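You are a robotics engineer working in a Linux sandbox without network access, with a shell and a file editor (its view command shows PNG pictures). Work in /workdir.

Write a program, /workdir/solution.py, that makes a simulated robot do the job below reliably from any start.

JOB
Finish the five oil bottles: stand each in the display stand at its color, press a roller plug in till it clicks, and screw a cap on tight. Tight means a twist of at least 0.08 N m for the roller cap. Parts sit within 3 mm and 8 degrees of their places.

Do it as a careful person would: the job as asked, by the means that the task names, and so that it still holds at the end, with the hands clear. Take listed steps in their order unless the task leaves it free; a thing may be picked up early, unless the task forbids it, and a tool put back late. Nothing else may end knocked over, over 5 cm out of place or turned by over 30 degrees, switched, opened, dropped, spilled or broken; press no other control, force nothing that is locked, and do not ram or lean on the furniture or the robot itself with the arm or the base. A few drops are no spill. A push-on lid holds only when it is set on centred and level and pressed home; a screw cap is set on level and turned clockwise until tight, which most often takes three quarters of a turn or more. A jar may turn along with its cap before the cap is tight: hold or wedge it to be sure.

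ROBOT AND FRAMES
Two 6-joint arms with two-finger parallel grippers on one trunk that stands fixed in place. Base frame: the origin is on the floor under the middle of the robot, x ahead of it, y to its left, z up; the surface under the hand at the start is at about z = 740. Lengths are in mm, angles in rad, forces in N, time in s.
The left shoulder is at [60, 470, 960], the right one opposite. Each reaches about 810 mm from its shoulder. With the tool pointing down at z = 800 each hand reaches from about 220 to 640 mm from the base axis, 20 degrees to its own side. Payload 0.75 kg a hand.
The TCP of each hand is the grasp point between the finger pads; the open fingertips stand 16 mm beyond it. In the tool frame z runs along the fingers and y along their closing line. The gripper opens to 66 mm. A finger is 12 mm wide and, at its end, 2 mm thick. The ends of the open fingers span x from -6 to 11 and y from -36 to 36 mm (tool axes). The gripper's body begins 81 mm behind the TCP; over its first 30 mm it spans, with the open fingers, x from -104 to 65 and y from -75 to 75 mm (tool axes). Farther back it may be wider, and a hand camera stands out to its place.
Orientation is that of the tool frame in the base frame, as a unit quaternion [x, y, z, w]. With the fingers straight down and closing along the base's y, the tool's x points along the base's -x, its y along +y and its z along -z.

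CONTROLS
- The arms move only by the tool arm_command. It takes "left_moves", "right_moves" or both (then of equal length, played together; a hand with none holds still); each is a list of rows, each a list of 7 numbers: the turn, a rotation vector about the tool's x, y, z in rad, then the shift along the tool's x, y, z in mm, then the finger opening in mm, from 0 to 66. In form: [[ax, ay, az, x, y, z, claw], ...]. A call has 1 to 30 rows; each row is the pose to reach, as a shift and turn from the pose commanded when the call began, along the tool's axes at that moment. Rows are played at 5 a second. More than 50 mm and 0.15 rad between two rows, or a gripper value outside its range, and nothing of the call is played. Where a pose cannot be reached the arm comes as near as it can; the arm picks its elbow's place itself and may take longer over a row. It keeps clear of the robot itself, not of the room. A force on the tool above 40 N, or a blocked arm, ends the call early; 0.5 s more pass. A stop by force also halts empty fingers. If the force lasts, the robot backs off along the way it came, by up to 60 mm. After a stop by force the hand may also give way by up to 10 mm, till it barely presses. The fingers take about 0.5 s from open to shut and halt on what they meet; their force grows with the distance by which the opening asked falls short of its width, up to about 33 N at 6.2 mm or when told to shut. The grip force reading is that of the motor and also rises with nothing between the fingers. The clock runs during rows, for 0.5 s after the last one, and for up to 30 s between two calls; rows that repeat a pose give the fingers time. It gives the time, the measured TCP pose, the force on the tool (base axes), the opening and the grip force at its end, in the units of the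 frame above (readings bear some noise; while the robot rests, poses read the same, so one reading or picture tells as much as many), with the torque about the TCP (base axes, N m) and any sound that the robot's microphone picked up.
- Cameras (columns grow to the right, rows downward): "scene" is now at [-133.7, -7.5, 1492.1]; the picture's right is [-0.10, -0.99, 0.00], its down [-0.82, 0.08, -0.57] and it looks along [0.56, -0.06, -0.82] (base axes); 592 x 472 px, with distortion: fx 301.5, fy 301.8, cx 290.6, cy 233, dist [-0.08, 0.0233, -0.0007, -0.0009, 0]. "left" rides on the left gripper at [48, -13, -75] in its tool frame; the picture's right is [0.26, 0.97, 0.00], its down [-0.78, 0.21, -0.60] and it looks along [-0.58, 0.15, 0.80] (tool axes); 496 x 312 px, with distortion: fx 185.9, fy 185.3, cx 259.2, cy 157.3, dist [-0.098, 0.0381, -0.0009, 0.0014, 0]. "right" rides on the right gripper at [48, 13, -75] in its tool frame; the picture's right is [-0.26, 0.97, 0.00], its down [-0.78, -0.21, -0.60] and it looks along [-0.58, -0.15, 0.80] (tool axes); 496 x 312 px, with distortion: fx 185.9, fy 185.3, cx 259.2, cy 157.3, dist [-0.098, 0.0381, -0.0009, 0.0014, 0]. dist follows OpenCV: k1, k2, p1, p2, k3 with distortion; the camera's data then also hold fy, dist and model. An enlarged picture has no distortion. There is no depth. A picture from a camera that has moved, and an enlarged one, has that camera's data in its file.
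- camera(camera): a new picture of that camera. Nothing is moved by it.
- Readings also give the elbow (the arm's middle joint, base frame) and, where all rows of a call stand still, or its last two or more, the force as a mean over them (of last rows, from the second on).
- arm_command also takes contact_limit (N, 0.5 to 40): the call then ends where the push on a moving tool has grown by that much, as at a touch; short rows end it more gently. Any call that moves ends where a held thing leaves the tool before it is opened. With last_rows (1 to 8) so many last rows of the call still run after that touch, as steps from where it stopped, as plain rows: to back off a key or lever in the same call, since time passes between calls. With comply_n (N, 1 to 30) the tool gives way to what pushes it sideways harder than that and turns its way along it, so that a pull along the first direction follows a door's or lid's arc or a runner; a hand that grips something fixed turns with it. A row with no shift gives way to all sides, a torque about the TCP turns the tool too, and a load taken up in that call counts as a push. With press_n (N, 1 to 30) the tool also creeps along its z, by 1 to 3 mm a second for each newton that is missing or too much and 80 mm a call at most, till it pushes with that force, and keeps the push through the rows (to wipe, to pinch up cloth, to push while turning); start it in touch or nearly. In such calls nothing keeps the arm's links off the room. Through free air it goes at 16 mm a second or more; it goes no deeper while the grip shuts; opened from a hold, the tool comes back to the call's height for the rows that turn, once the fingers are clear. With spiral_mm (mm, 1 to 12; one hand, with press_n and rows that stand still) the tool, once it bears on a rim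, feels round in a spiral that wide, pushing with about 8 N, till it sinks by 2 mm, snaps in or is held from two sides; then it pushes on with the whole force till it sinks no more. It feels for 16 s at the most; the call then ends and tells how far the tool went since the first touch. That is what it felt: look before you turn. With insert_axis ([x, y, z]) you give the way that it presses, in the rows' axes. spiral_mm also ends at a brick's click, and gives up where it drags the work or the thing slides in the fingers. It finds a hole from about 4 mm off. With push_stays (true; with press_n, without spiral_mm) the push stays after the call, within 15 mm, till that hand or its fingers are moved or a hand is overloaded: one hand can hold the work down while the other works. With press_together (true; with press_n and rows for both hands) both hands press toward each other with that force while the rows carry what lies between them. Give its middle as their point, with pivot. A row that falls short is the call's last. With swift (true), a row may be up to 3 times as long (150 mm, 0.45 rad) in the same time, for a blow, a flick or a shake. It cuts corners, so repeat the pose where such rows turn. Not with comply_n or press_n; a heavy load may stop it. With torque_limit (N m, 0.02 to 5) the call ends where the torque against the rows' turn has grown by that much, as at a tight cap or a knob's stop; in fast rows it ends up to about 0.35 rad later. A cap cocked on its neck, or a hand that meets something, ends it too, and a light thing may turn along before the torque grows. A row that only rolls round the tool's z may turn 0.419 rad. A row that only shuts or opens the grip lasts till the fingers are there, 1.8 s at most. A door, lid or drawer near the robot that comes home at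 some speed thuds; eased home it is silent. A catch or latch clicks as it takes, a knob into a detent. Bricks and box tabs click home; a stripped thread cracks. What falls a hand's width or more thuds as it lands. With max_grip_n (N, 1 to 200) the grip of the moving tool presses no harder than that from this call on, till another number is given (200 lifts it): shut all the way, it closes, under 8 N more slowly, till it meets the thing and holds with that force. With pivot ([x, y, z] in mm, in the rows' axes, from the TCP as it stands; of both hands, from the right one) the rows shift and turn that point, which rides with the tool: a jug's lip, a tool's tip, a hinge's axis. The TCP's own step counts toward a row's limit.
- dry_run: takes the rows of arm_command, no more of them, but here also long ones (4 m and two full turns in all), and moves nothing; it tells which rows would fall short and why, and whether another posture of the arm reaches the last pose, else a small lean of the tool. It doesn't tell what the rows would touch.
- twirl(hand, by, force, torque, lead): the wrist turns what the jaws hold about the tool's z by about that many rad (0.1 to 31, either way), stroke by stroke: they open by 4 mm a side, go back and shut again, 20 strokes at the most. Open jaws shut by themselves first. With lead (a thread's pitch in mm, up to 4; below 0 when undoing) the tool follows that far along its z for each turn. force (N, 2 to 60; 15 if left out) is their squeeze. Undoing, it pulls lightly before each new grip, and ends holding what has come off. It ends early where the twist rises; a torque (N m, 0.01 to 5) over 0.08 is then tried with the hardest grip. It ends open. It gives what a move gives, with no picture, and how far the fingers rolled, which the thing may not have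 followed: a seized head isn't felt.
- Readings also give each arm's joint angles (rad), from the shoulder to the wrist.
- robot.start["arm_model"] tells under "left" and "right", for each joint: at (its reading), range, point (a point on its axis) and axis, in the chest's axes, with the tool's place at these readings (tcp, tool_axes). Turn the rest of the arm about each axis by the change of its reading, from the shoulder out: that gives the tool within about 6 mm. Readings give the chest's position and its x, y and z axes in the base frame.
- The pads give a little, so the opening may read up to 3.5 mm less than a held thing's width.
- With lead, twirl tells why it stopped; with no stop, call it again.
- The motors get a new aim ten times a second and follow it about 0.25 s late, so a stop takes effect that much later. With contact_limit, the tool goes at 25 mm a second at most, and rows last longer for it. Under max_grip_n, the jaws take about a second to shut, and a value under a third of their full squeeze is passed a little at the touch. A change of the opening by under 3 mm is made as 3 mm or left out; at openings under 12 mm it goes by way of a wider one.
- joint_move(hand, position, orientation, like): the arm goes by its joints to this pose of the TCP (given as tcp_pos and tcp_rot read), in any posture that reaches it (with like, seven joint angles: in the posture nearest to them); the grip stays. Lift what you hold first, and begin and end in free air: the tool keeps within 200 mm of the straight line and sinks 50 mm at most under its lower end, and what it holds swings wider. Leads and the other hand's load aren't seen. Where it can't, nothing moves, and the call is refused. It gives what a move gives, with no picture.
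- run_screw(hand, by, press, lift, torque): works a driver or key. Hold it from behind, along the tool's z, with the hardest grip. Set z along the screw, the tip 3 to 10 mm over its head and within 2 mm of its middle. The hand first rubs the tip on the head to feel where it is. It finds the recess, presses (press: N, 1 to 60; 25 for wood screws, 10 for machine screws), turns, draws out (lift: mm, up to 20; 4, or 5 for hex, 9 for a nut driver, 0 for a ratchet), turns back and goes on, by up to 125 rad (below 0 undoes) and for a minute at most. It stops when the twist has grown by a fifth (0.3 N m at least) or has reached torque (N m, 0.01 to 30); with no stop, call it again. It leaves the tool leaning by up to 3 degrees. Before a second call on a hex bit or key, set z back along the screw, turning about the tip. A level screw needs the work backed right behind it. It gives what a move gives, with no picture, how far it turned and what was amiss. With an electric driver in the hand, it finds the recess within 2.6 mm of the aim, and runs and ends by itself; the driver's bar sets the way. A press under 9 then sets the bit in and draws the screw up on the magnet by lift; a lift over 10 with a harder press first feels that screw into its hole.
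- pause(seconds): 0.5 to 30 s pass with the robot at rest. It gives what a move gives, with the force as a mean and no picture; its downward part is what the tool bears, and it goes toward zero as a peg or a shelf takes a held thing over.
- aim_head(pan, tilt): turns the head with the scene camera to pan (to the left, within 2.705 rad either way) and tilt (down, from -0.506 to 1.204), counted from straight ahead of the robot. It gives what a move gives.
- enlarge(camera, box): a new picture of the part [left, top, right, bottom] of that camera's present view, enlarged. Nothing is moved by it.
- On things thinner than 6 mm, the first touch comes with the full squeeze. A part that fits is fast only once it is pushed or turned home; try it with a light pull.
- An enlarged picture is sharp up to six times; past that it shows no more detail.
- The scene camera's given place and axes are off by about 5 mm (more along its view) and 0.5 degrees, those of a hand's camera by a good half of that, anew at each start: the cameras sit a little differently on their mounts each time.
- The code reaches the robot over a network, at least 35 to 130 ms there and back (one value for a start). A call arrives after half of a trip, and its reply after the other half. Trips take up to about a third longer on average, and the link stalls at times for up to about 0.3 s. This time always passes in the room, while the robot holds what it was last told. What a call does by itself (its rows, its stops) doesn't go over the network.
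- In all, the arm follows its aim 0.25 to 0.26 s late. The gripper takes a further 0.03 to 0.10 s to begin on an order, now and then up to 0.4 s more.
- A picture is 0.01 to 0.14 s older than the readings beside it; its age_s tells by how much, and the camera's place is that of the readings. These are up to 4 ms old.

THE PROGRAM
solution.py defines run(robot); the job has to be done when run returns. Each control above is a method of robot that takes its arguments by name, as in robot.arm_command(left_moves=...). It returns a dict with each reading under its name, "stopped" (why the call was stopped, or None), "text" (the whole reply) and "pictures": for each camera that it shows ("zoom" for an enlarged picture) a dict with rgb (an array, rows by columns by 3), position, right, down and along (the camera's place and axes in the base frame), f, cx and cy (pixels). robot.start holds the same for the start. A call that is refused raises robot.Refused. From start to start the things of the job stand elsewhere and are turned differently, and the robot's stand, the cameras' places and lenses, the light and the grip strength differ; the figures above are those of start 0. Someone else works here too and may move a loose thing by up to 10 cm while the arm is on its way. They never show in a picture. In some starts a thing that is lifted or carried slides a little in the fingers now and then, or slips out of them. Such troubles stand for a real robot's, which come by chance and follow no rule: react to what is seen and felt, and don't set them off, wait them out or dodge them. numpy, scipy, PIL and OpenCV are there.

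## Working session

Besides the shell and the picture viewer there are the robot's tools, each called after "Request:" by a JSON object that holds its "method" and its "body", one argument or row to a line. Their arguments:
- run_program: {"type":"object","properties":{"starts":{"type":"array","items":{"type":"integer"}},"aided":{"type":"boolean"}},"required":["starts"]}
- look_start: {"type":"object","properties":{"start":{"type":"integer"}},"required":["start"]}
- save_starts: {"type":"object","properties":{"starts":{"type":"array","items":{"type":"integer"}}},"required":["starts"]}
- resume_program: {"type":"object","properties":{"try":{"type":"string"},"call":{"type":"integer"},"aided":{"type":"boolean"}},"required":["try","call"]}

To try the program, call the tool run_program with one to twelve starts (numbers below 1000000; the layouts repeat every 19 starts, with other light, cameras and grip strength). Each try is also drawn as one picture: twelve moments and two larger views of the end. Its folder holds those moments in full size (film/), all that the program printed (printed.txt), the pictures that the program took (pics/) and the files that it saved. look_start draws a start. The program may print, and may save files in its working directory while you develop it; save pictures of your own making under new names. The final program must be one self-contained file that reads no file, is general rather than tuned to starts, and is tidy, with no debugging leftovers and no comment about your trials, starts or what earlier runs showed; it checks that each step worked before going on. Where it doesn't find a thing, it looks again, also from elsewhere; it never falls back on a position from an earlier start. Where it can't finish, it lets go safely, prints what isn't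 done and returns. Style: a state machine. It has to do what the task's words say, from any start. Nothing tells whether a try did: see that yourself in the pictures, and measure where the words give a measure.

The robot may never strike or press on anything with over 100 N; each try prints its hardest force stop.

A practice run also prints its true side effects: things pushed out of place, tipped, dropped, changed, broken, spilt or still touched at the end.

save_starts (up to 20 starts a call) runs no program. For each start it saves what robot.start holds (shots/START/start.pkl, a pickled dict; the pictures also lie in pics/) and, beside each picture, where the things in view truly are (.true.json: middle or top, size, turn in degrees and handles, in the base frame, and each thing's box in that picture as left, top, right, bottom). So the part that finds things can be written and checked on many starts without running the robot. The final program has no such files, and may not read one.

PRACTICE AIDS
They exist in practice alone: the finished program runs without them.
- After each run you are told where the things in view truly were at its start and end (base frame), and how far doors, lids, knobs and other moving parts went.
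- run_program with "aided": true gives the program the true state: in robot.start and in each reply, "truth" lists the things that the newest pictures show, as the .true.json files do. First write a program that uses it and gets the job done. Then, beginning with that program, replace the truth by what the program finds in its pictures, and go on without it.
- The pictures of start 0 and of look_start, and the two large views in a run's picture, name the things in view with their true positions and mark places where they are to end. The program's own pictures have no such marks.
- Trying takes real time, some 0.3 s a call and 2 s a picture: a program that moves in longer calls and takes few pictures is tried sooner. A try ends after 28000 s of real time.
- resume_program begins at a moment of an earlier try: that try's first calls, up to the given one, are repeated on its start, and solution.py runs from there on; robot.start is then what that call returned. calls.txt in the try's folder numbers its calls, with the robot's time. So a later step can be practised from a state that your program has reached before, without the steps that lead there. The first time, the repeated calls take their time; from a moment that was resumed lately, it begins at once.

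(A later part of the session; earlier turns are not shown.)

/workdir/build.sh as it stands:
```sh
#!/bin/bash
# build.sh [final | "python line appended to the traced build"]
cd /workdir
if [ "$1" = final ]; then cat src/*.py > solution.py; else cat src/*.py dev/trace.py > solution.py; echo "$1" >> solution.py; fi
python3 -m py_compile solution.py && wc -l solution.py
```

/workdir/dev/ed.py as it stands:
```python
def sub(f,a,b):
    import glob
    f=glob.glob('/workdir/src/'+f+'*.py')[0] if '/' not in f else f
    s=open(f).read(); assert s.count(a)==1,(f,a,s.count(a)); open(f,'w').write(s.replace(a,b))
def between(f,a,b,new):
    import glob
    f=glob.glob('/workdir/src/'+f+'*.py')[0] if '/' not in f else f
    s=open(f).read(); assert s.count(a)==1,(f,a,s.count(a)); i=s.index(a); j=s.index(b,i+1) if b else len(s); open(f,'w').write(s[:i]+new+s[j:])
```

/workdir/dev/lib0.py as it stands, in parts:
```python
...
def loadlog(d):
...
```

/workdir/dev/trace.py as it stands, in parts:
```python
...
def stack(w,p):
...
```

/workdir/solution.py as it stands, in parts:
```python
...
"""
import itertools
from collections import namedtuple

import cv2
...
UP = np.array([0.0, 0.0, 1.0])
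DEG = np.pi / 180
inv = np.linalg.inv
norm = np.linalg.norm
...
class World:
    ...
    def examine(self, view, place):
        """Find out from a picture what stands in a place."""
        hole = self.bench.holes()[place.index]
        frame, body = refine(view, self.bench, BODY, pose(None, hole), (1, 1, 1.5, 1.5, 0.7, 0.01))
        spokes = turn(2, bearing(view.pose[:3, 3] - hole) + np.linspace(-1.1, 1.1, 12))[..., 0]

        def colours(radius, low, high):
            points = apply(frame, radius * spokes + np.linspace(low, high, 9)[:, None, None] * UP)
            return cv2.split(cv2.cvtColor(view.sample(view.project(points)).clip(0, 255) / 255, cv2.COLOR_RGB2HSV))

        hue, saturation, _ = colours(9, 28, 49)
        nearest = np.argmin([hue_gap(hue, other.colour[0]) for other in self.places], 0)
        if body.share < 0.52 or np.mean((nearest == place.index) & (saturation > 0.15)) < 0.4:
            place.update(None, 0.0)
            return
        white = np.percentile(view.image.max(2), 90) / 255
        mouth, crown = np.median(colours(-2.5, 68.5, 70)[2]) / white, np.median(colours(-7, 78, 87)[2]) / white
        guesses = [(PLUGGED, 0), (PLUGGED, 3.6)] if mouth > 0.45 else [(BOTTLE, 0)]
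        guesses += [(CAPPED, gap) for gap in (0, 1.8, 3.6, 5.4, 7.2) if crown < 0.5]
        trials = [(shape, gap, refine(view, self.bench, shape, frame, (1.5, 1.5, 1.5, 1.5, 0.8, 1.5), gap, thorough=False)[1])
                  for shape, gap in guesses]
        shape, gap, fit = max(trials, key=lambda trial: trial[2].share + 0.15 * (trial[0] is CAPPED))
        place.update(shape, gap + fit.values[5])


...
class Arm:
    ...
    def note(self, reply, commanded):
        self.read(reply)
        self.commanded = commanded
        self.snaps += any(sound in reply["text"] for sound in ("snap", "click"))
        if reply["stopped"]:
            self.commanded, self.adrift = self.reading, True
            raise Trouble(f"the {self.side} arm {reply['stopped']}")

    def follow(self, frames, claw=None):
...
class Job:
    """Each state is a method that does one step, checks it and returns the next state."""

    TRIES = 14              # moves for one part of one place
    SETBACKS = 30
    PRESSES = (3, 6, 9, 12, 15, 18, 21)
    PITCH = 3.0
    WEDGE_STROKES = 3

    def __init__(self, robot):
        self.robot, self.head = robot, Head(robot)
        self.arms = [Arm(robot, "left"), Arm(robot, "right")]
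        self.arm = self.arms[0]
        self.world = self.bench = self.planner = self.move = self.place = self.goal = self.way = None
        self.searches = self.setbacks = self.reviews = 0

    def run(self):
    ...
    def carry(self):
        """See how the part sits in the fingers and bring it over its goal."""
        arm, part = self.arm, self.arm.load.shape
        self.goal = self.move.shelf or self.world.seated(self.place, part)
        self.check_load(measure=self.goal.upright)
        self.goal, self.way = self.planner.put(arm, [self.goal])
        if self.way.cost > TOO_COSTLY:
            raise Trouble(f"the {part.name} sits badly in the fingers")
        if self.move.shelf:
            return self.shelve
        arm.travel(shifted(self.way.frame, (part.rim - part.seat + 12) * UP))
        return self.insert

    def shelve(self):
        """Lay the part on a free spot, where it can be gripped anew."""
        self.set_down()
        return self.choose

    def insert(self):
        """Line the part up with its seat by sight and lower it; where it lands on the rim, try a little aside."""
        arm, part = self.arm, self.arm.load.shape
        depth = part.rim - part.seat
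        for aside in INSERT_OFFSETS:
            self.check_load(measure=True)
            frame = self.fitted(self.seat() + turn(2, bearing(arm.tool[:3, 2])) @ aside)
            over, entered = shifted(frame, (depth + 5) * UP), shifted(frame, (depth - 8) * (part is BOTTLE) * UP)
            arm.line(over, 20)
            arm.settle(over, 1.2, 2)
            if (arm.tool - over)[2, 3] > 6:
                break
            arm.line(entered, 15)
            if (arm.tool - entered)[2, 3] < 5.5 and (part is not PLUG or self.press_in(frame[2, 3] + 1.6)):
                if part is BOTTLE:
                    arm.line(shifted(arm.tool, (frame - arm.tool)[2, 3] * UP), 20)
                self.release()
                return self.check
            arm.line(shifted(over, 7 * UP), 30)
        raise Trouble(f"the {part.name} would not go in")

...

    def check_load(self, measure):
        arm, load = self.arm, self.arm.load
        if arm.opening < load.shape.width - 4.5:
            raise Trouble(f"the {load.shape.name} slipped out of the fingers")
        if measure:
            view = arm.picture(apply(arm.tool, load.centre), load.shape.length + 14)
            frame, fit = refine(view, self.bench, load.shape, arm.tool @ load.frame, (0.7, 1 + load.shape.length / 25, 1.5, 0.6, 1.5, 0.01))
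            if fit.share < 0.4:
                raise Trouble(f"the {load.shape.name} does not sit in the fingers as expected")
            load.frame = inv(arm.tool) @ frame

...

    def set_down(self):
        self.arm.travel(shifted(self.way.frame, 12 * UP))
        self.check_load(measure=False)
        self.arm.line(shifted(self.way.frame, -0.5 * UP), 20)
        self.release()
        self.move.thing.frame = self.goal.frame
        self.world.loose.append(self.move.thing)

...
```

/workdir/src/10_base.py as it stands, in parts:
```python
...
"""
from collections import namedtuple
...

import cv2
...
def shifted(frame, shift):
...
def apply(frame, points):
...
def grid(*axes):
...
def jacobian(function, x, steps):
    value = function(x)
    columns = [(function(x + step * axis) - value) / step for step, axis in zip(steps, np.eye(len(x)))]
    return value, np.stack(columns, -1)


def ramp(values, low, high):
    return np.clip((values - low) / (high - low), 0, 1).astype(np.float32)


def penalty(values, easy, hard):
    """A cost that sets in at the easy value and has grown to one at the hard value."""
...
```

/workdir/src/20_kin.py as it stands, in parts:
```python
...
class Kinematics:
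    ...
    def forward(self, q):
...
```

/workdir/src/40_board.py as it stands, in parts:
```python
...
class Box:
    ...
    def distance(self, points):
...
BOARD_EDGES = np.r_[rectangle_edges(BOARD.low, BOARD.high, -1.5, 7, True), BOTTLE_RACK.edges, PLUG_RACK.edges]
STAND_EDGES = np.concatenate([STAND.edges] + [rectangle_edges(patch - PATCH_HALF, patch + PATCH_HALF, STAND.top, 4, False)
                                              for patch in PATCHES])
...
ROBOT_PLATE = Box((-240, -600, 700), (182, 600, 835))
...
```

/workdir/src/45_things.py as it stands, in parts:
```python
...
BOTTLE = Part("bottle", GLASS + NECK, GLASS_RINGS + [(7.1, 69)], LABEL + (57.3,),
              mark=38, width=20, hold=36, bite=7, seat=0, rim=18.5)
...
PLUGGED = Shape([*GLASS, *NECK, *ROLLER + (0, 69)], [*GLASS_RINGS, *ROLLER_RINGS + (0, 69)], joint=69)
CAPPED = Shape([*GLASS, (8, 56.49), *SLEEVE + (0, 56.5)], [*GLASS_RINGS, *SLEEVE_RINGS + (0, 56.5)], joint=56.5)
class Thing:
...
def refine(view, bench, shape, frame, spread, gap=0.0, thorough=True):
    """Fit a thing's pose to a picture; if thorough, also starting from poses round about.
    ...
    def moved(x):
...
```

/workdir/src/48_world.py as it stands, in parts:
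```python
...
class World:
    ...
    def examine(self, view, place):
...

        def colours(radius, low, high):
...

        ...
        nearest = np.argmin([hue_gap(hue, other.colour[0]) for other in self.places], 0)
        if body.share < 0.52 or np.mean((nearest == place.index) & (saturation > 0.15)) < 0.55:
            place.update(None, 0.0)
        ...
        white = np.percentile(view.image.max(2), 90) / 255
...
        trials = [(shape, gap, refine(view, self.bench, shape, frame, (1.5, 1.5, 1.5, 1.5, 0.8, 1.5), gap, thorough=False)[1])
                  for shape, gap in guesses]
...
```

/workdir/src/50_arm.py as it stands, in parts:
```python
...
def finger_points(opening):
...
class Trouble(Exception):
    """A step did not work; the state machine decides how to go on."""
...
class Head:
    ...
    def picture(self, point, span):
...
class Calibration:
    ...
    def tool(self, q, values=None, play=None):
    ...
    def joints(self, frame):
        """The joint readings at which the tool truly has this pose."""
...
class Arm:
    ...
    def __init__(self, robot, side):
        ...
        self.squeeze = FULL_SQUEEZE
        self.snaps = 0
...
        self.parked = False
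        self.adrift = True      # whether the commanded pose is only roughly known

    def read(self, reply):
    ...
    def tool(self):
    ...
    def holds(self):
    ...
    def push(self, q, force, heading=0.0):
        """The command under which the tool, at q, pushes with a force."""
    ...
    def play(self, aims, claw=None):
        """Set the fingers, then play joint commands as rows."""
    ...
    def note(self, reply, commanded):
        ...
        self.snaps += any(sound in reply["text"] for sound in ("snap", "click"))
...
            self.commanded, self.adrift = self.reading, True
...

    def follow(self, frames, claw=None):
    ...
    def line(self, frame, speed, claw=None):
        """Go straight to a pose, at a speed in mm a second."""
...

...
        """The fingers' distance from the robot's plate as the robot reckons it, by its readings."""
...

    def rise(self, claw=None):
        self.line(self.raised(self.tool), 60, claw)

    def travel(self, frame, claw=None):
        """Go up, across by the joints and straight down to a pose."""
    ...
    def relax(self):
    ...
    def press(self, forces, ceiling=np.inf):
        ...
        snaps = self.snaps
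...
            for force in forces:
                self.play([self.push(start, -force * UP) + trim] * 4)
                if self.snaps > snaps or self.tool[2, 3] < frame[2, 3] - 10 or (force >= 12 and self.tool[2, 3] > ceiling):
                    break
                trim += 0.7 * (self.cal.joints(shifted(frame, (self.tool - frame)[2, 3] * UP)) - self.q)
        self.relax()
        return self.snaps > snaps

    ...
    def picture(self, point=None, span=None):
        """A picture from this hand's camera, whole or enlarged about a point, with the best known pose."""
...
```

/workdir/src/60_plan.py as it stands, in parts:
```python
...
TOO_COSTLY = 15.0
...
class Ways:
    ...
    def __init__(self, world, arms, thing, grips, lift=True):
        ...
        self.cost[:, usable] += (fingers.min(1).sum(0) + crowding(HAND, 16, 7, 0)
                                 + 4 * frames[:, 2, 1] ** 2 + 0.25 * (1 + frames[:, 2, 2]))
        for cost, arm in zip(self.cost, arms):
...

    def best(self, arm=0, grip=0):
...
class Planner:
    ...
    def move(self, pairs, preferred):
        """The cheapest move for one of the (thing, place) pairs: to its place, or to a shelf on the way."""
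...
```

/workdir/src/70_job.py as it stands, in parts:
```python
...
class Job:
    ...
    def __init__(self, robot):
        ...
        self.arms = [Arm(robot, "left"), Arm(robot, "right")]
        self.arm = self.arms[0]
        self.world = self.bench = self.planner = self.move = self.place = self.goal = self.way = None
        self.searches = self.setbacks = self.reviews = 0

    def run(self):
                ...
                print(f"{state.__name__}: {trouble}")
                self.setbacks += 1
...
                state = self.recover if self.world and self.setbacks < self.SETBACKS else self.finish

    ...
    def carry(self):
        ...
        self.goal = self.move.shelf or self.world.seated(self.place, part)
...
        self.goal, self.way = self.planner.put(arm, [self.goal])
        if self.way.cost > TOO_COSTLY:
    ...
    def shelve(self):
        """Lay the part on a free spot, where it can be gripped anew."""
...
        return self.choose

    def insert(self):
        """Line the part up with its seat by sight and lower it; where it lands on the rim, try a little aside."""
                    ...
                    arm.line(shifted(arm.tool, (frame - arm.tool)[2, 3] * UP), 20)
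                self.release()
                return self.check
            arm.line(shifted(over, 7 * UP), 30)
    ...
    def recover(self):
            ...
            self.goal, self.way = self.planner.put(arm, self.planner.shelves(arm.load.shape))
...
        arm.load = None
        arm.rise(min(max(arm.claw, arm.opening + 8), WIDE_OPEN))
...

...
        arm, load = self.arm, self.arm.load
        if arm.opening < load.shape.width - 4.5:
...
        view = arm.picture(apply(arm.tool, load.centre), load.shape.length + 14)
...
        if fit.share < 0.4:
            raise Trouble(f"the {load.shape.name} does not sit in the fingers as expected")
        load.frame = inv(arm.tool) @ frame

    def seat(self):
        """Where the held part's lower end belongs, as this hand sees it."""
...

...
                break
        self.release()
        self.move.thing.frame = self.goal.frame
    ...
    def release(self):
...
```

```bash
cd /workdir && cp -r src old/src_034 && cat > /tmp/e1.py <<'E'
exec(open('/workdir/dev/ed.py').read())
sub('48',"""& (saturation > 0.15)) < 0.4:""","""& (saturation > 0.15)) < 0.55:""")
sub('48',"""        mouth, crown = np.median(colours(-2.5, 68.5, 70)[2]) / white, np.median(colours(-7, 78, 87)[2]) / white
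        guesses = [(PLUGGED, 0), (PLUGGED, 3.6)] if mouth > 0.45 else [(BOTTLE, 0)]
        guesses += [(CAPPED, gap) for gap in (0, 1.8, 3.6, 5.4, 7.2) if crown < 0.5]
""","""        _, saturation, brightness = colours(-2.5, 68.5, 70)
        pale_mouth = np.median(brightness * (1 - saturation)) > 0.27 * white
        dark_crown = np.median(colours(-7, 78, 87)[2]) < 0.55 * white
        guesses = [(PLUGGED, 0), (PLUGGED, 3.6)] if pale_mouth else [(BOTTLE, 0)]
        guesses += [(CAPPED, gap) for gap in (0, 1.8, 3.6, 5.4, 7.2) if dark_crown]
""")
sub('50',"""        if reply["stopped"]:
            self.commanded, self.adrift = self.reading, True
            raise Trouble(f"the {self.side} arm {reply['stopped']}")
""","""        if reply["stopped"] or "out of reach" in reply["text"]:
            self.commanded, self.adrift = self.reading, True
            raise Trouble(f"the {self.side} arm {reply['stopped'] or 'fell short of its aim'}")
""")
sub('50',"""        self.snaps = 0
""","""        self.snaps = 0
        self.snags = []         # tool poses at which something went wrong
""")
sub('50',"""        for force in forces:
            self.play([self.push(start, -force * UP) + trim] * 4)
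            if self.snaps > snaps or self.tool[2, 3] < frame[2, 3] - 10 or (force >= 12 and self.tool[2, 3] > ceiling):
                break
            trim += 0.7 * (self.cal.joints(shifted(frame, (self.tool - frame)[2, 3] * UP)) - self.q)
        self.relax()
""","""        with suppress(Trouble):     # a stop by force only ends the pushing
            for force in forces:
                self.play([self.push(start, -force * UP) + trim] * 4)
                if self.snaps > snaps or self.tool[2, 3] < frame[2, 3] - 10 or (force >= 12 and self.tool[2, 3] > ceiling):
                    break
                trim += 0.7 * (self.cal.joints(shifted(frame, (self.tool - frame)[2, 3] * UP)) - self.q)
        self.relax()
""")
sub('50',"""    def rise(self, claw=None):""","""    def plate_room(self, frame, opening):
        \"\"\"The fingers' distance from the robot's plate as the robot reckons it, by its readings.\"\"\"
        return ROBOT_PLATE.distance(apply(self.kin.forward(self.cal.joints(frame)), finger_points(opening))).min()

    def rise(self, claw=None):""")
sub('10',"""import itertools
from collections import namedtuple
""","""from collections import namedtuple
from contextlib import suppress
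""")
sub('10',"""    return value, np.stack(columns, -1)




""","""    return value, np.stack(columns, -1)


""")
sub('60',"""                                 + 4 * frames[:, 2, 1] ** 2 + 0.25 * (1 + frames[:, 2, 2]))
""","""                                 + 4 * frames[:, 2, 1] ** 2 + 0.25 * (1 + frames[:, 2, 2]))
        for cost, arm in zip(self.cost, arms):
            for snag in arm.snags:
                cost += (norm((self.frames - snag)[..., :3, :3], axis=(2, 3)) < 0.5) & (norm((self.frames - snag)[..., :2, 3], axis=2) < 20)
            for index in zip(*np.nonzero((cost < TOO_COSTLY) & (ROBOT_PLATE.distance(self.frames[..., :3, 3]) < 70))):
                cost[index] += penalty(arm.plate_room(self.frames[index], self.spans[index].sum() + 6), 7, 2)
""")
sub('70',"""                self.setbacks += 1
""","""                self.setbacks += 1
                self.arm.snags.append(self.arm.tool)
""")
sub('70',"""    WEDGE_STROKES = 3
""","")
sub('70',"""        self.check_load(measure=self.goal.upright)
""","""        if self.goal.upright:
            self.check_load()
""")
sub('70',"""self.check_load(measure=True)""","""self.check_load()""")
between('70',"    def check_load(self, measure):","    def seat(self):",'''    def check_load(self):
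        arm, load = self.arm, self.arm.load
        if arm.opening < load.shape.width - 4.5:
            raise Trouble(f"the {load.shape.name} has slipped")
        view = arm.picture(apply(arm.tool, load.centre), load.shape.length + 14)
        spread = (0.7, 1 + load.shape.length / 25, 1.5, 0.6, 1.5, 0.01)
        frame, fit = refine(view, self.bench, load.shape, arm.tool @ load.frame, spread)
        if fit.share < 0.4:
            raise Trouble(f"the {load.shape.name} does not sit in the fingers as expected")
        load.frame = inv(arm.tool) @ frame

''')
between('70',"    def set_down(self):","        self.release()\n        self.move.thing.frame",'''    def set_down(self, start):
        """Lower the held part onto its goal from a height, no farther than until it bears."""
        self.arm.travel(shifted(self.way.frame, start * UP))
        for height in np.arange(start, -1, -12.5)[1:]:
            self.arm.line(shifted(self.way.frame, height * UP), 20)
            if (self.arm.tool - self.way.frame)[2, 3] > height + 6:
                break
''')
sub('70',"""        self.set_down()
        return self.choose""","""        self.set_down(12)
        return self.choose""")
sub('70',"""            self.set_down()
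        arm.load = None""","""            self.set_down(37)
        arm.load = None""")
sub('70',"""        arm = self.arm
        if arm.holds():
            arm.rise()""","""        arm = self.arm
        arm.adrift = True
        if arm.holds():
            arm.rise()""")
E
python3 /tmp/e1.py; grep -n "itertools" src/*.py; cat src/30_view.py; sed -n 60,178p src/40_board.py
```

```text
# ---------------------------------------------------------------- pictures

Fit = namedtuple("Fit", "values information matches share")


class View:
    """A picture with its lens and the camera's pose."""

    def __init__(self, picture):
        self.image = np.asarray(picture["rgb"], np.float32)
        self.size = np.array(self.image.shape[1::-1])
        self.focal = np.array([picture["f"], picture.get("fy", picture["f"])])
        self.middle = np.array([picture["cx"], picture["cy"]])
        self.dist = picture.get("dist")
        u, _, vt = np.linalg.svd(np.array([picture["right"], picture["down"], picture["along"]]).T)
        self.given = pose(u @ vt, picture["position"])
        self.pose = self.given
        self.hidden = np.zeros(self.image.shape[:2], np.uint8)

    def lens(self, local):
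        depth = np.maximum(local[..., 2], 1e-3)
        x, y = local[..., 0] / depth, local[..., 1] / depth
        if self.dist is not None:
            k1, k2, p1, p2, k3 = self.dist
            r2 = np.minimum(x * x + y * y, 4.0)
            gain = 1 + r2 * (k1 + r2 * (k2 + r2 * k3))
            x, y = np.clip(x, -20, 20), np.clip(y, -20, 20)
            x, y = (x * gain + 2 * p1 * x * y + p2 * (r2 + 2 * x * x),
                    y * gain + 2 * p2 * x * y + p1 * (r2 + 2 * y * y))
        return np.stack([x, y], -1) * self.focal + self.middle

    def project(self, points):
        return self.lens(apply(inv(self.pose), points))

    def on_plane(self, pixels, height):
        """Where the rays of these pixels meet a level plane."""
        flat = (np.asarray(pixels, float) - self.middle) / self.focal
        if self.dist is not None:
            flat = cv2.undistortPoints(flat.reshape(-1, 1, 2), np.eye(3), np.array(self.dist, float)).reshape(flat.shape)
        rays = np.concatenate([flat, np.ones(flat.shape[:-1] + (1,))], -1) @ self.pose[:3, :3].T
        return self.pose[:3, 3] + rays * (height - self.pose[2, 3]) / np.minimum(rays[..., 2:], -0.01)

    def lookup(self, table, pixels):
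        index = np.clip(np.rint(pixels), 0, self.size - 1).astype(int)
        return table[index[..., 1], index[..., 0]]

    def shows(self, pixels, border=3):
        inside = ((pixels > border) & (pixels < self.size - 1 - border)).all(-1)
        return inside & (self.lookup(self.hidden, pixels) == 0)

    def hide(self, points, margin):
        """Mark what lies behind a convex body as not to be seen."""
        local = apply(inv(self.pose), points)
        local = local[local[:, 2] > 5]
        if len(local) > 2:
            hull = cv2.convexHull(np.clip(self.lens(local), -9000, 9000).astype(np.int32))
            cv2.fillConvexPoly(self.hidden, hull, 1)
            cv2.polylines(self.hidden, [hull], True, 1, max(1, int(2 * margin)))

    def sample(self, pixels, image=None):
        grid = np.asarray(pixels, np.float32)
        return cv2.remap(self.image if image is None else image, grid[..., 0], grid[..., 1],
                         cv2.INTER_CUBIC, borderMode=cv2.BORDER_REPLICATE)

    def scale(self, point):
        """Pixels for each mm at a point."""
        return self.focal[0] / max(apply(inv(self.pose), point)[2], 20)

    def grain(self, blur, floor=0.012):
        """Direction of the edge at each pixel as a doubled angle, fading out for faint edges."""
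        smooth = np.log(cv2.GaussianBlur(self.image, (0, 0), blur) + 25)
        gx, gy = cv2.Sobel(smooth, -1, 1, 0) / 8, cv2.Sobel(smooth, -1, 0, 1) / 8
        xx, yy, xy = (gx * gx).sum(2), (gy * gy).sum(2), (gx * gy).sum(2)
        field = np.dstack([xx - yy, 2 * xy]) / (xx + yy + floor ** 2)[..., None]
        field[self.hidden > 0] = field[[0, -1]] = field[:, [0, -1]] = 0
        return field

    def trace(self, points, tangents):
        """Pixels and picture normals of edges that are given in the camera's frame."""
        pixels = self.lens(points)
        along = unit(self.lens(points + 0.2 * tangents) - pixels)
        return pixels, np.stack([along[..., 1], -along[..., 0]], -1)

    def edges(self, pixels, normals, reach):
        """Offset along each normal to the clearest edge nearby, and its contrast."""
        steps = np.arange(-np.ceil(reach) - 1, np.ceil(reach) + 1.01, 0.5)
        grid = pixels[:, None] + steps[None, :, None] * normals[:, None]
        sideways = normals[:, None, ::-1] * [1, -1]
        profile = sum(self.sample(grid + k * sideways) for k in (-1, 0, 1)) / 3
        slope = norm(profile[:, 2:] - profile[:, :-2], axis=2)
        peak = (slope[:, 1:-1] >= slope[:, 2:]) & (slope[:, 1:-1] > slope[:, :-2])
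        score = np.where(peak, slope[:, 1:-1], 0) * np.exp(-0.5 * (steps[2:-2] / reach) ** 2)
        best, rows = score.argmax(1), np.arange(len(score))
        a, b, c = slope[rows, best], slope[rows, best + 1], slope[rows, best + 2]
        return steps[best + 2] + np.clip(0.25 * (a - c) / np.minimum(a - 2 * b + c, -1e-6), -0.5, 0.5), score.max(1)

    def match(self, outline, spread, reaches, faint=9, start=0.0):
        """Fit a model's edges to the picture's, searching ever less far.

        outline(x) gives, for the model's parameters x, the normals of the edge points that show and a
        function from parameters to their pixels; spread is the covariance of x about zero.
        """
        x, prior = start + np.zeros(len(spread)), inv(spread)
        for reach in reaches:
            normals, place = outline(x)
            if len(normals) < 12:
                return Fit(0 * x, 0 * prior, 0, 0.0)
            offsets, contrast = self.edges(place(x), normals, reach)
            found, scale = place(x) + offsets[:, None] * normals, reach / 6

            def miss(values):
                return ((place(values) - found) * normals).sum(1)

            for power in (1, 1, 2, 2):
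                error, slope = jacobian(miss, x, 1e-3 * np.sqrt(np.diag(spread)))
                weight = (contrast > faint) / (1 + (error / scale) ** 2) ** power / (5 * scale ** 2)
                information = slope.T @ (slope * weight[:, None])
                x = x - np.linalg.solve(information + prior, slope.T @ (weight * error) + prior @ x)
        matches = int(((abs(miss(x)) < 0.3 * reach) & (contrast > faint)).sum())
        return Fit(x, information, matches, matches / len(normals))


def doubled(normals):
    return np.stack([normals[..., 0] ** 2 - normals[..., 1] ** 2, 2 * normals.prod(-1)], -1)


def fill(image, pixels, value):
    """Paint the convex hull of some pixels."""
    if len(pixels) > 2:
        cv2.fillConvexPoly(image, cv2.convexHull(np.clip(16 * pixels, -1e5, 1e5).astype(np.int32)), value, shift=4)
BOARD_EDGES = np.r_[rectangle_edges(BOARD.low, BOARD.high, -1.5, 7, True), BOTTLE_RACK.edges, PLUG_RACK.edges]
STAND_EDGES = np.concatenate([STAND.edges] + [rectangle_edges(patch - PATCH_HALF, patch + PATCH_HALF, STAND.top, 4, False)
                                              for patch in PATCHES])
WORKTOP = Box((-205, -560, -50), (280, 560, 200))
LEAFLET, LEAFLET_FOOT = Box((0, -232, 0), (30, 232, 320)), pose(turn(1, 25 * DEG), [205, 0, -9])
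TOWEL = Box((215, -620, -9), (480, -320, 45))
WALL = Box((-900, -900, -750), (900, -635, 1500))
ROBOT_PLATE = Box((-240, -600, 700), (182, 600, 835))


def slide(view, edges, frame, shifts):
    """The pose, slid from a frame by about one of some (x, y, turn), in which edges meet the picture's; or None."""
    field, relative = view.grain(1.2), inv(view.pose) @ frame

    def score(batch):
        turns = np.swapaxes(turn(2, batch[:, 2]), 1, 2)
        points = edges[:, :3] @ turns + batch[:, None] * [1, 1, 0]
        pixels, normals = view.trace(apply(relative, points), edges[:, 3:6] @ turns @ relative[:3, :3].T)
        return ((view.lookup(field, pixels) * doubled(normals)).sum(2) * (0.3 + edges[:, 6])).mean(1)

    for size in (3, 1, 0.3, 0):
        scores = np.concatenate([score(batch) for batch in np.array_split(shifts, len(shifts) // 1000 + 1)])
        best = shifts[np.argsort(-scores)[:12]]
        shifts = (best[:, None] + grid(*[np.arange(-2, 3)] * 3) * size * [1, 1, 0.2 * DEG]).reshape(-1, 3)
    return frame @ planar(*best[0]) if scores.max() > 0.3 else None


class Bench:
    """The board with its racks, the landmark that every camera is measured against, and the loose stand on it."""

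    SLIDE = np.diag([1.0, 1.0, 0.008]) ** 2

    def __init__(self, board):
        self.board, self.stand = board, board

    @classmethod
    def find(cls, view):
        """Search a picture for the board; None if it does not show."""
        board = slide(view, np.r_[BOARD_EDGES, STAND_EDGES][::3], pose(None, (TABLE_TOP - BOARD.low[2]) * UP),
                      grid(np.arange(240, 700, 10.0), np.arange(-350, 351, 10.0), np.arange(-24, 25, 3) * DEG))
        return None if board is None else cls(board)

    def follow(self, view):
        """Allow for the board or the stand having been shoved."""
        def moved(old, edges, least):
            edges = edges[~self.screens(apply(old, edges[:, :3]), view.pose[:3, 3])]
            new = slide(view, edges, old, grid(*[np.arange(-9, 10)] * 3) * [4, 4, DEG])
            return old if new is None or norm(apply(new - old, edges[:, :3]), axis=1).mean() < least else new

        self.board, self.stand = moved(self.board, BOARD_EDGES, 2.5), moved(self.stand, STAND_EDGES, 3.5)

    def blocks(self):
        return (self.stand, STAND), (self.board, BOTTLE_RACK), (self.board, PLUG_RACK)

    def surroundings(self):
        return (np.eye(4), ROBOT_PLATE), (self.board @ LEAFLET_FOOT, LEAFLET), (self.board, TOWEL), (self.board, WALL)

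    def holes(self):
        return apply(self.stand, STAND.holes)

    def floor(self, point):
        """Height of the board or the table under a point."""
        over = BOARD.distance(apply(inv(self.board), point) * [1, 1, 0]) <= 0
        return self.board[2, 3] + np.where(over, 0, BOARD.low[2])

    def above_floor(self, points):
        """Distance from points to the board or the table."""
        local = apply(inv(self.board), points)
        return np.minimum(BOARD.distance(local), local[..., 2] - BOARD.low[2])

    def screens(self, points, eye):
        return screened(self.blocks() + self.surroundings()[:1], points, eye)

    def moved_stand(self, values):
        return self.stand @ planar(*values[6:])

    def fit(self, view, guess, spread, reaches=(7, 5, 3, 2, 2)):
        """Match the outline: six values move the camera from the guess, three more move the stand."""
        edges = np.r_[BOARD_EDGES, STAND_EDGES]
        on_stand = np.arange(len(edges))[:, None] >= len(BOARD_EDGES)

        def seen(x, points):
            back = inv(guess @ to_pose(x))
            return np.where(on_stand, apply(back @ self.moved_stand(x), points), apply(back @ self.board, points))

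        def outline(x):
            camera = guess @ to_pose(x)
            points = seen(x, edges[:, :3])
            tangents = seen(x, edges[:, :3] + edges[:, 3:6]) - points
            pixels, normals = view.trace(points, tangents)
            side_shows = (points * np.cross(tangents, camera[2, :3])).sum(1) * edges[:, 6] < 0
            keep = (points[:, 2] > 15) & view.shows(pixels) & ~side_shows
            keep &= ~self.screens(apply(camera, points), camera[:3, 3])
            return normals[keep], lambda values: view.lens(seen(values, edges[:, :3])[keep])

        return view.match(outline, block_diag(spread, self.SLIDE), reaches)

    def camera_information(self, fit):
        """What a fit tells of the camera, wherever the stand may have slid."""
        camera, both, stand = fit.information[:6, :6], fit.information[:6, 6:], fit.information[6:, 6:]
        return camera - both @ np.linalg.solve(stand + inv(self.SLIDE), both.T)

    def guesses(self, view, span, pivot):
        """Camera poses, turned by up to span, under which the outline best meets the picture's edges."""
        edges = np.r_[BOARD_EDGES, STAND_EDGES][::2]
        relative, centre = inv(view.pose) @ self.board, pivot * UP
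        points = apply(relative, edges[:, :3])
        pixels, normals = view.trace(points, edges[:, 3:6] @ relative[:3, :3].T)
        keep = (points[:, 2] > 15) & view.shows(pixels)
        field, wanted, local = view.grain(1.5), doubled(normals[keep]), points[keep] - centre
        steps = np.linspace(-span, span, 27)
        turns = grid(steps, steps, steps[1::2])
        matrices = Rotation.from_rotvec(turns).as_matrix()
        score = np.concatenate([(view.lookup(field, view.lens(local @ batch + centre)) * wanted).sum((1, 2))
                                for batch in np.array_split(matrices, 20)])
        for _ in range(6):
            best = score.argmax()
            yield view.pose @ about(centre, matrices[best])
            score[norm(turns - turns[best], axis=1) < span / 3.5] = -np.inf
```

```bash
cd /workdir && cat > dev/t_moved.py <<'E'
import sys; sys.path.insert(0,'/workdir/dev'); sys.path.insert(0,'/workdir')
from lib0 import loadlog
import numpy as np
for d in sys.argv[1:]:
    try: lg=loadlog(d)
    except Exception as e: continue
    last={}; near={}; out=[]
    for n,name,kw,r in lg:
        for h in('left','right'):
            if h+'_tcp_pos' in r:
                for k,(m,c) in last.items(): near[k]=min(near[k],np.linalg.norm(c-r[h+'_tcp_pos']))
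        names=[t['name'] for t in r.get('truth',[])]
        for t in r.get('truth',[]):
            k=t['name']; c=np.array(t['centre'],float)
            if k in last and np.linalg.norm(c-last[k][1])>8 and near[k]>45: out.append('%s %d-%d %s by %s'%(k,last[k][0],n,last[k][1][:2],(c-last[k][1])))
            last[k]=(n,c); near[k]=min([np.linalg.norm(c-p) for p in tc.values()]) if n else 999
        tc={**(tc if n else {}),**{h:r[h+'_tcp_pos'] for h in('left','right') if h+'_tcp_pos' in r}}
    print(d[5:],'; '.join(out)[:330])
E
python3 dev/t_moved.py runs/034_start* runs/031_start*
```

```text
034_start58 roller plug 0-0 [370. -64.] by [ 27. -52.   0.]; roller cap 0-0 [ 426. -158.] by [ 11. -77.   6.]; roller plug 0-0 [ 397. -116.] by [-70. -75.   0.]; roller cap 0-0 [ 437. -235.] by [  0. -50.   0.]; roller plug 0-0 [ 327. -191.] by [ 79. -19.   0.]; roller cap 0-0 [ 437. -285.] by [92. 93. -6.]; roller plug 0-0 [ 406. -210.] by
034_start61 roller plug 0-0 [ 224. -180.] by [ 89. -59.   0.]; roller cap 0-0 [ 337. -285.] by [  0. -50.   0.]; roller plug 0-0 [ 313. -239.] by [-61. -51.   9.]; roller cap 0-0 [ 337. -335.] by [  0. -50.   0.]; roller plug 0-0 [ 252. -290.] by [ 35. -77.  -9.]; roller cap 0-0 [ 337. -385.] by [113. 135.  -6.]; roller plug 0-0 [ 287. -367
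034_start64 roller plug 0-0 [ 311. -150.] by [  -3. -103.    0.]; roller cap 0-0 [ 406. -235.] by [ -16. -126.    0.]; roller plug 0-0 [ 308. -253.] by [ 44. -37.   9.]; roller cap 0-0 [ 390. -361.] by [  1. -48.   0.]; roller plug 0-0 [ 352. -290.] by [ -23. -103.   -9.]; roller cap 0-0 [ 391. -409.] by [ 81. 124.   0.]; roller plug 0-0 [ 
034_start67 roller plug 0-0 [328. -30.] by [ -4. -46.   0.]; roller cap 0-0 [ 397. -195.] by [  5. -53.   0.]; roller plug 0-0 [324. -76.] by [ -23. -114.    0.]; roller cap 0-0 [ 402. -248.] by [ 13. -56.   0.]; roller plug 0-0 [ 301. -190.] by [ 51. -45.   9.]; roller cap 0-0 [ 415. -304.] by [159. 125.   0.]; roller plug 0-0 [ 352. -235.
034_start68 roller plug 0-0 [ 315. -157.] by [ 47. -62.   9.]; roller cap 0-0 [ 464. -195.] by [ 23. -90.   6.]; roller plug 0-0 [ 362. -219.] by [ 40. -21.   9.]; roller cap 0-0 [ 487. -285.] by [  0. -50.   0.]; roller plug 0-0 [ 402. -240.] by [-32. -20.  -9.]; roller cap 0-0 [ 487. -335.] by [ 70. 100.   0.]; roller plug 0-0 [ 370. -260
034_start69 roller plug 0-0 [ 369. -216.] by [-45. -83.  -9.]; roller cap 0-0 [ 500. -313.] by [ 10. -65.   0.]; roller plug 0-0 [ 324. -299.] by [101. -19.   9.]; roller cap 0-0 [ 510. -378.] by [-15. -42.   0.]; roller plug 0-0 [ 425. -318.] by [  5. -62.   0.]; roller cap 0-0 [ 495. -420.] by [101. 109.   0.]; roller plug 0-0 [ 430. -380
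034_start70 roller plug 0-0 [ 384. -102.] by [ 25. -35.   0.]; roller cap 0-0 [ 437. -185.] by [  0. -50.   0.]; roller plug 0-0 [ 409. -137.] by [ -6. -58.   0.]; roller cap 0-0 [ 437. -235.] by [  0. -50.   0.]; roller plug 0-0 [ 403. -195.] by [-51. -40.   9.]; roller cap 0-0 [ 437. -285.] by [103. 103.  -6.]; roller plug 0-0 [ 352. -235
034_start71 roller plug 0-0 [463. -99.] by [-91. -57.  -9.]; roller cap 0-0 [ 537. -235.] by [-39. -48.  -6.]; roller plug 0-0 [ 372. -156.] by [ 37. -81.   9.]; roller cap 0-0 [ 498. -283.] by [  27. -131.   -9.]; roller plug 0-0 [ 409. -237.] by [ -6. -32.   0.]; roller cap 0-0 [ 525. -414.] by [ 82. 179.  15.]; roller plug 0-0 [ 403. -26
034_start72 roller cap 0-0 [ 360. -205.] by [ 27. -80.   6.]; roller plug 0-0 [ 264. -206.] by [ 38. -34.   9.]; roller cap 0-0 [ 387. -285.] by [ 18. -61.  -6.]; roller plug 0-0 [ 302. -240.] by [  0. -45.   0.]; roller cap 0-0 [ 405. -346.] by [ 92. 169.   0.]; roller plug 0-0 [ 302. -285.] by [ 42. -39.  -9.]; roller cap 0-0 [ 497. -177.
034_start73 roller plug 0-0 [ 466. -168.] by [-64. -27.   9.]; roller cap 0-0 [ 487. -235.] by [  0. -50.   0.]; roller plug 0-0 [ 402. -195.] by [-96. -18. -18.]; roller cap 0-0 [ 487. -285.] by [  0. -50.   0.]; roller plug 0-0 [ 306. -213.] by [  1. -91.   0.]; roller cap 0-0 [ 487. -335.] by [ 88. 122.  -6.]; roller plug 0-0 [ 307. -304
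034_start74 roller plug 0-0 [384. -99.] by [ -3. -66.   0.]; roller cap 0-0 [ 456. -213.] by [ -4. -71.   0.]; roller plug 0-0 [ 381. -165.] by [-76. -87.   0.]; roller cap 0-0 [ 452. -284.] by [-15. -51.   6.]; roller plug 0-0 [ 305. -252.] by [ 79. -32.   0.]; roller cap 0-0 [ 437. -335.] by [ 78. 109.  -6.]; roller plug 0-0 [ 384. -284.]
034_start75 roller plug 0-0 [442. -45.] by [ 48. -67.   0.]; roller cap 0-0 [ 537. -185.] by [ 26. -42.  -6.]; roller plug 0-0 [ 490. -112.] by [-87. -55.   0.]; roller cap 0-0 [ 563. -227.] by [-26. -58.   6.]; roller plug 0-0 [ 403. -167.] by [ -2. -65.   0.]; roller cap 0-0 [ 537. -285.] by [135.  95.  -6.]; roller plug 0-0 [ 401. -232.]
031_start57 roller plug 0-0 [486. -40.] by [-115.  -62.   -9.]; roller cap 0-0 [ 537. -185.] by [  0. -50.   0.]; roller plug 0-0 [ 371. -102.] by [115. -61.   9.]; roller cap 0-0 [ 537. -235.] by [-14. -77.  -6.]; roller plug 0-0 [ 486. -163.] by [-74. -47.   0.]; roller cap 0-0 [ 523. -312.] by [136. 180.   0.]; roller plug 0-0 [ 412. -21
031_start58 roller plug 0-0 [370. -64.] by [ 27. -52.   0.]; roller cap 0-0 [ 426. -158.] by [ 11. -77.   6.]; roller plug 0-0 [ 397. -116.] by [-70. -75.   0.]; roller cap 0-0 [ 437. -235.] by [  0. -50.   0.]; roller plug 0-0 [ 327. -191.] by [ 79. -19.   0.]; roller cap 0-0 [ 437. -285.] by [92. 93. -6.]; roller plug 0-0 [ 406. -210.] by
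031_start59 roller plug 0-0 [ 309. -163.] by [ 24. -67.   0.]; roller cap 0-0 [ 366. -227.] by [  46. -121.    0.]; roller plug 0-0 [ 333. -230.] by [-80. -85.   0.]; roller cap 0-0 [ 412. -348.] by [-25. -37.   6.]; roller cap 0-0 [ 387. -385.] by [ 75. 122.  -6.]; roller plug 0-0 [ 253. -315.] by [  0. -94.   0.]; roller cap 0-0 [ 462. -2
031_start60 roller plug 0-0 [ 340. -135.] by [-69. -43.   0.]; roller cap 0-0 [ 366. -221.] by [ 21. -64.   6.]; roller plug 0-0 [ 271. -178.] by [ 31. -62.   9.]; roller cap 0-0 [ 387. -285.] by [-13. -37.  -6.]; roller cap 0-0 [ 374. -322.] by [ 81. 101.   0.]; roller plug 0-0 [ 302. -240.] by [  0. -90.   0.]; roller cap 0-0 [ 455. -221.
031_start61 roller plug 0-0 [ 224. -180.] by [ 89. -59.   0.]; roller cap 0-0 [ 337. -285.] by [  0. -50.   0.]; roller plug 0-0 [ 313. -239.] by [-61. -51.   9.]; roller cap 0-0 [ 337. -335.] by [  0. -50.   0.]; roller plug 0-0 [ 252. -290.] by [ 35. -77.  -9.]; roller cap 0-0 [ 337. -385.] by [113. 135.  -6.]; roller plug 0-0 [ 287. -367
031_start62 roller plug 0-0 [ 279. -216.] by [-50. -19.  -9.]; roller cap 0-0 [ 342. -344.] by [  6. -55.   0.]; roller cap 0-0 [ 348. -399.] by [ 15. -46.   0.]; roller plug 0-0 [ 229. -235.] by [  37. -130.    9.]; roller cap 0-0 [ 363. -445.] by [ 64. 115.   0.]; roller plug 0-0 [ 266. -365.] by [  2. -99.   0.]; roller cap 0-0 [ 427. -3
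031_start63 roller plug 0-0 [333. -85.] by [121. -31.   9.]; roller cap 0-0 [ 487. -185.] by [-15. -73.  -6.]; roller plug 0-0 [ 454. -116.] by [-98. -76.   0.]; roller cap 0-0 [ 472. -258.] by [   9. -102.   -9.]; roller plug 0-0 [ 356. -192.] by [ 75. -34.   0.]; roller cap 0-0 [ 481. -360.] by [119. 167.   9.]; roller plug 0-0 [ 431. -22
031_start64 roller plug 0-0 [ 311. -150.] by [  -3. -103.    0.]; roller cap 0-0 [ 406. -235.] by [ -16. -126.    0.]; roller plug 0-0 [ 308. -253.] by [ 44. -37.   9.]; roller cap 0-0 [ 390. -361.] by [  1. -48.   0.]; roller plug 0-0 [ 352. -290.] by [ -23. -103.   -9.]; roller cap 0-0 [ 391. -409.] by [ 81. 124.   0.]; roller plug 0-0 [ 
031_start65 roller plug 0-0 [ 402. -200.] by [-67. -39. -18.]; roller cap 0-0 [ 479. -262.] by [-45. -64.   0.]; roller plug 0-0 [ 335. -239.] by [ 67. -51.  18.]; roller cap 0-0 [ 434. -326.] by [  59. -132.   -9.]; roller plug 0-0 [ 402. -290.] by [-46. -63.  -9.]; roller cap 0-0 [ 493. -458.] by [ 64. 173.  15.]; roller plug 0-0 [ 356. -
031_start66 roller plug 0-0 [ 323. -125.] by [ 28. -63.   0.]; roller cap 0-0 [ 386. -208.] by [ 28. -62.   0.]; roller plug 0-0 [ 351. -188.] by [-49. -52.   9.]; roller cap 0-0 [ 414. -270.] by [-43. -97.   0.]; roller plug 0-0 [ 302. -240.] by [  0. -45.   0.]; roller cap 0-0 [ 371. -367.] by [149. 173.   0.]; roller plug 0-0 [ 302. -285
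```

```bash
cd /workdir && sed -i "s/            k=t\['name'\]; c=/            if 'roller plug' in t['name'] or 'roller cap' in t['name']: continue\n            k=t['name']; c=/; s/    print(d\[5:\]/    if out: print(d[5:]/; s/\[:330\]/[:200]/" dev/t_moved.py; python3 dev/t_moved.py runs/034_start* runs/031_start* runs/02*_start* | head -20; ./build.sh "STOP=lambda j,name: RB[0].n>1200"
```

```text
034_start58 mint blend bottle 89-90 [490.  70.] by [ -1. -33. -77.]; juniper blend bottle 174-175 [502. -76.] by [-12. -32. -75.]
034_start61 lavender blend bottle 65-66 [391. -16.] by [  0.   1. -71.]; rose blend bottle 96-97 [ 379. -111.] by [ 11.  -1. -74.]; juniper blend bottle 199-200 [ 390. -206.] by [-112.   96. -101.]; juniper blend
034_start64 mint blend bottle 92-93 [480.  37.] by [  8. -99. -78.]; lemon blend bottle 164-165 [259. 117.] by [  97. -227.  -61.]; lemon blend bottle 182-183 [ 488. -159.] by [  0.   0. -64.]
034_start67 mint blend bottle 61-62 [487.  40.] by [  2.  -1. -65.]; rose blend bottle 165-166 [258.  20.] by [213. 239.  -4.]; rose blend bottle 166-167 [471. 259.] by [  6.  12. -98.]
034_start68 mint blend bottle 64-65 [540. -12.] by [ -2.  -1. -76.]; lavender blend bottle 136-137 [306. 101.] by [158.  88.   0.]; lavender blend bottle 137-138 [464. 189.] by [  42.   32. -101.]; lavender blend
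034_start69 mint blend bottle 159-160 [487.  34.] by [  2. -17. -99.]; juniper blend bottle 460-461 [ 533. -256.] by [-1. -1. 12.]
034_start70 lavender blend bottle 149-150 [493.  81.] by [ -1.   0. -73.]
034_start72 rose blend bottle 91-92 [440. -60.] by [  0.   0. -75.]; lavender blend bottle 148-149 [213.  99.] by [179.  82.   4.]; lavender blend bottle 149-150 [392. 181.] by [  35.   19. -104.]; lemon blend bo
034_start73 lavender blend bottle 134-135 [303.  24.] by [  86.  -88. -101.]; lemon blend bottle 178-179 [305. 200.] by [  82. -260. -102.]; lemon blend bottle 198-199 [ 527. -103.] by [ 13.  -6. -75.]
034_start74 rose blend bottle 65-66 [ 521. -339.] by [ 3. -1. 82.]; rose blend bottle 67-68 [ 517. -336.] by [ 1.  0. 83.]; rose blend bottle 69-70 [ 514. -340.] by [ 2. -1. 84.]; rose blend bottle 71-72 [ 515. -
031_start57 juniper blend bottle 193-194 [354. 197.] by [  82. -206. -101.]
031_start58 mint blend bottle 89-90 [491.  71.] by [  0. -35. -75.]; lavender blend bottle 684-685 [491.  83.] by [-3. -9.  0.]; mint blend bottle 684-685 [491.  36.] by [-2. -9.  0.]; rose blend bottle 684-685 [
031_start59 mint blend bottle 168-169 [431.  -5.] by [  9. -59. -74.]; lemon blend bottle 205-206 [212. 157.] by [  74. -266. -104.]; rose blend bottle 375-376 [ 439. -112.] by [ 1.  0. 15.]; lemon blend bottle 4
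031_start60 mint blend bottle 90-91 [424.  22.] by [ 17. -34. -76.]; rose blend bottle 116-117 [439. -58.] by [  0.  -1. -72.]
031_start61 lavender blend bottle 64-65 [390. -17.] by [  0.   2. -70.]; rose blend bottle 87-88 [ 380. -110.] by [ 11.  -2. -70.]
031_start63 lavender blend bottle 119-120 [523.  91.] by [ 14.  -6. -69.]; lemon blend bottle 143-144 [545.  17.] by [ -8. -73. -79.]; rose blend bottle 211-212 [540.  -8.] by [-1. -1. 13.]; rose blend bottle 213
031_start64 mint blend bottle 91-92 [495.   9.] by [ -7. -71. -77.]; lemon blend bottle 170-171 [260. 116.] by [  96. -225.  -66.]; lemon blend bottle 190-191 [ 487. -156.] by [  1.   0. -61.]
031_start65 juniper blend bottle 163-164 [303.  79.] by [ 186. -468.    0.]; juniper blend bottle 164-165 [ 489. -389.] by [   0.   -2. -100.]
021_start1 mint blend bottle 28-29 [496.  37.] by [-1. 14.  0.]; rose blend bottle 28-29 [495. -12.] by [ 1. 14.  0.]; lemon blend bottle 28-29 [495. -59.] by [ 1. 14.  0.]; display stand 28-29 [487. -12.] by [ 
025_start1 mint blend bottle 10-11 [498.  39.] by [ 1.  0. 99.]; mint blend bottle 11-12 [499.  39.] by [  -3. -141.    0.]
1921 solution.py
```

```bash
cd /workdir && cat > /tmp/e2.py <<'E'
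exec(open('/workdir/dev/ed.py').read())
sub('40',"def moved(old, edges, least):","def moved(old, edges, least, most):")
sub('40',"grid(*[np.arange(-9, 10)] * 3) * [4, 4, DEG])","grid(*[np.arange(-most, most + 1, 4)] * 2, np.arange(-9, 10) * DEG))")
sub('40',"moved(self.board, BOARD_EDGES, 2.5), moved(self.stand, STAND_EDGES, 3.5)","moved(self.board, BOARD_EDGES, 2.5, 36), moved(self.stand, STAND_EDGES, 3.5, 104)")
E
python3 /tmp/e2.py; ./build.sh "STOP=lambda j,name: RB[0].n>1200"
```

```text
1921 solution.py
```

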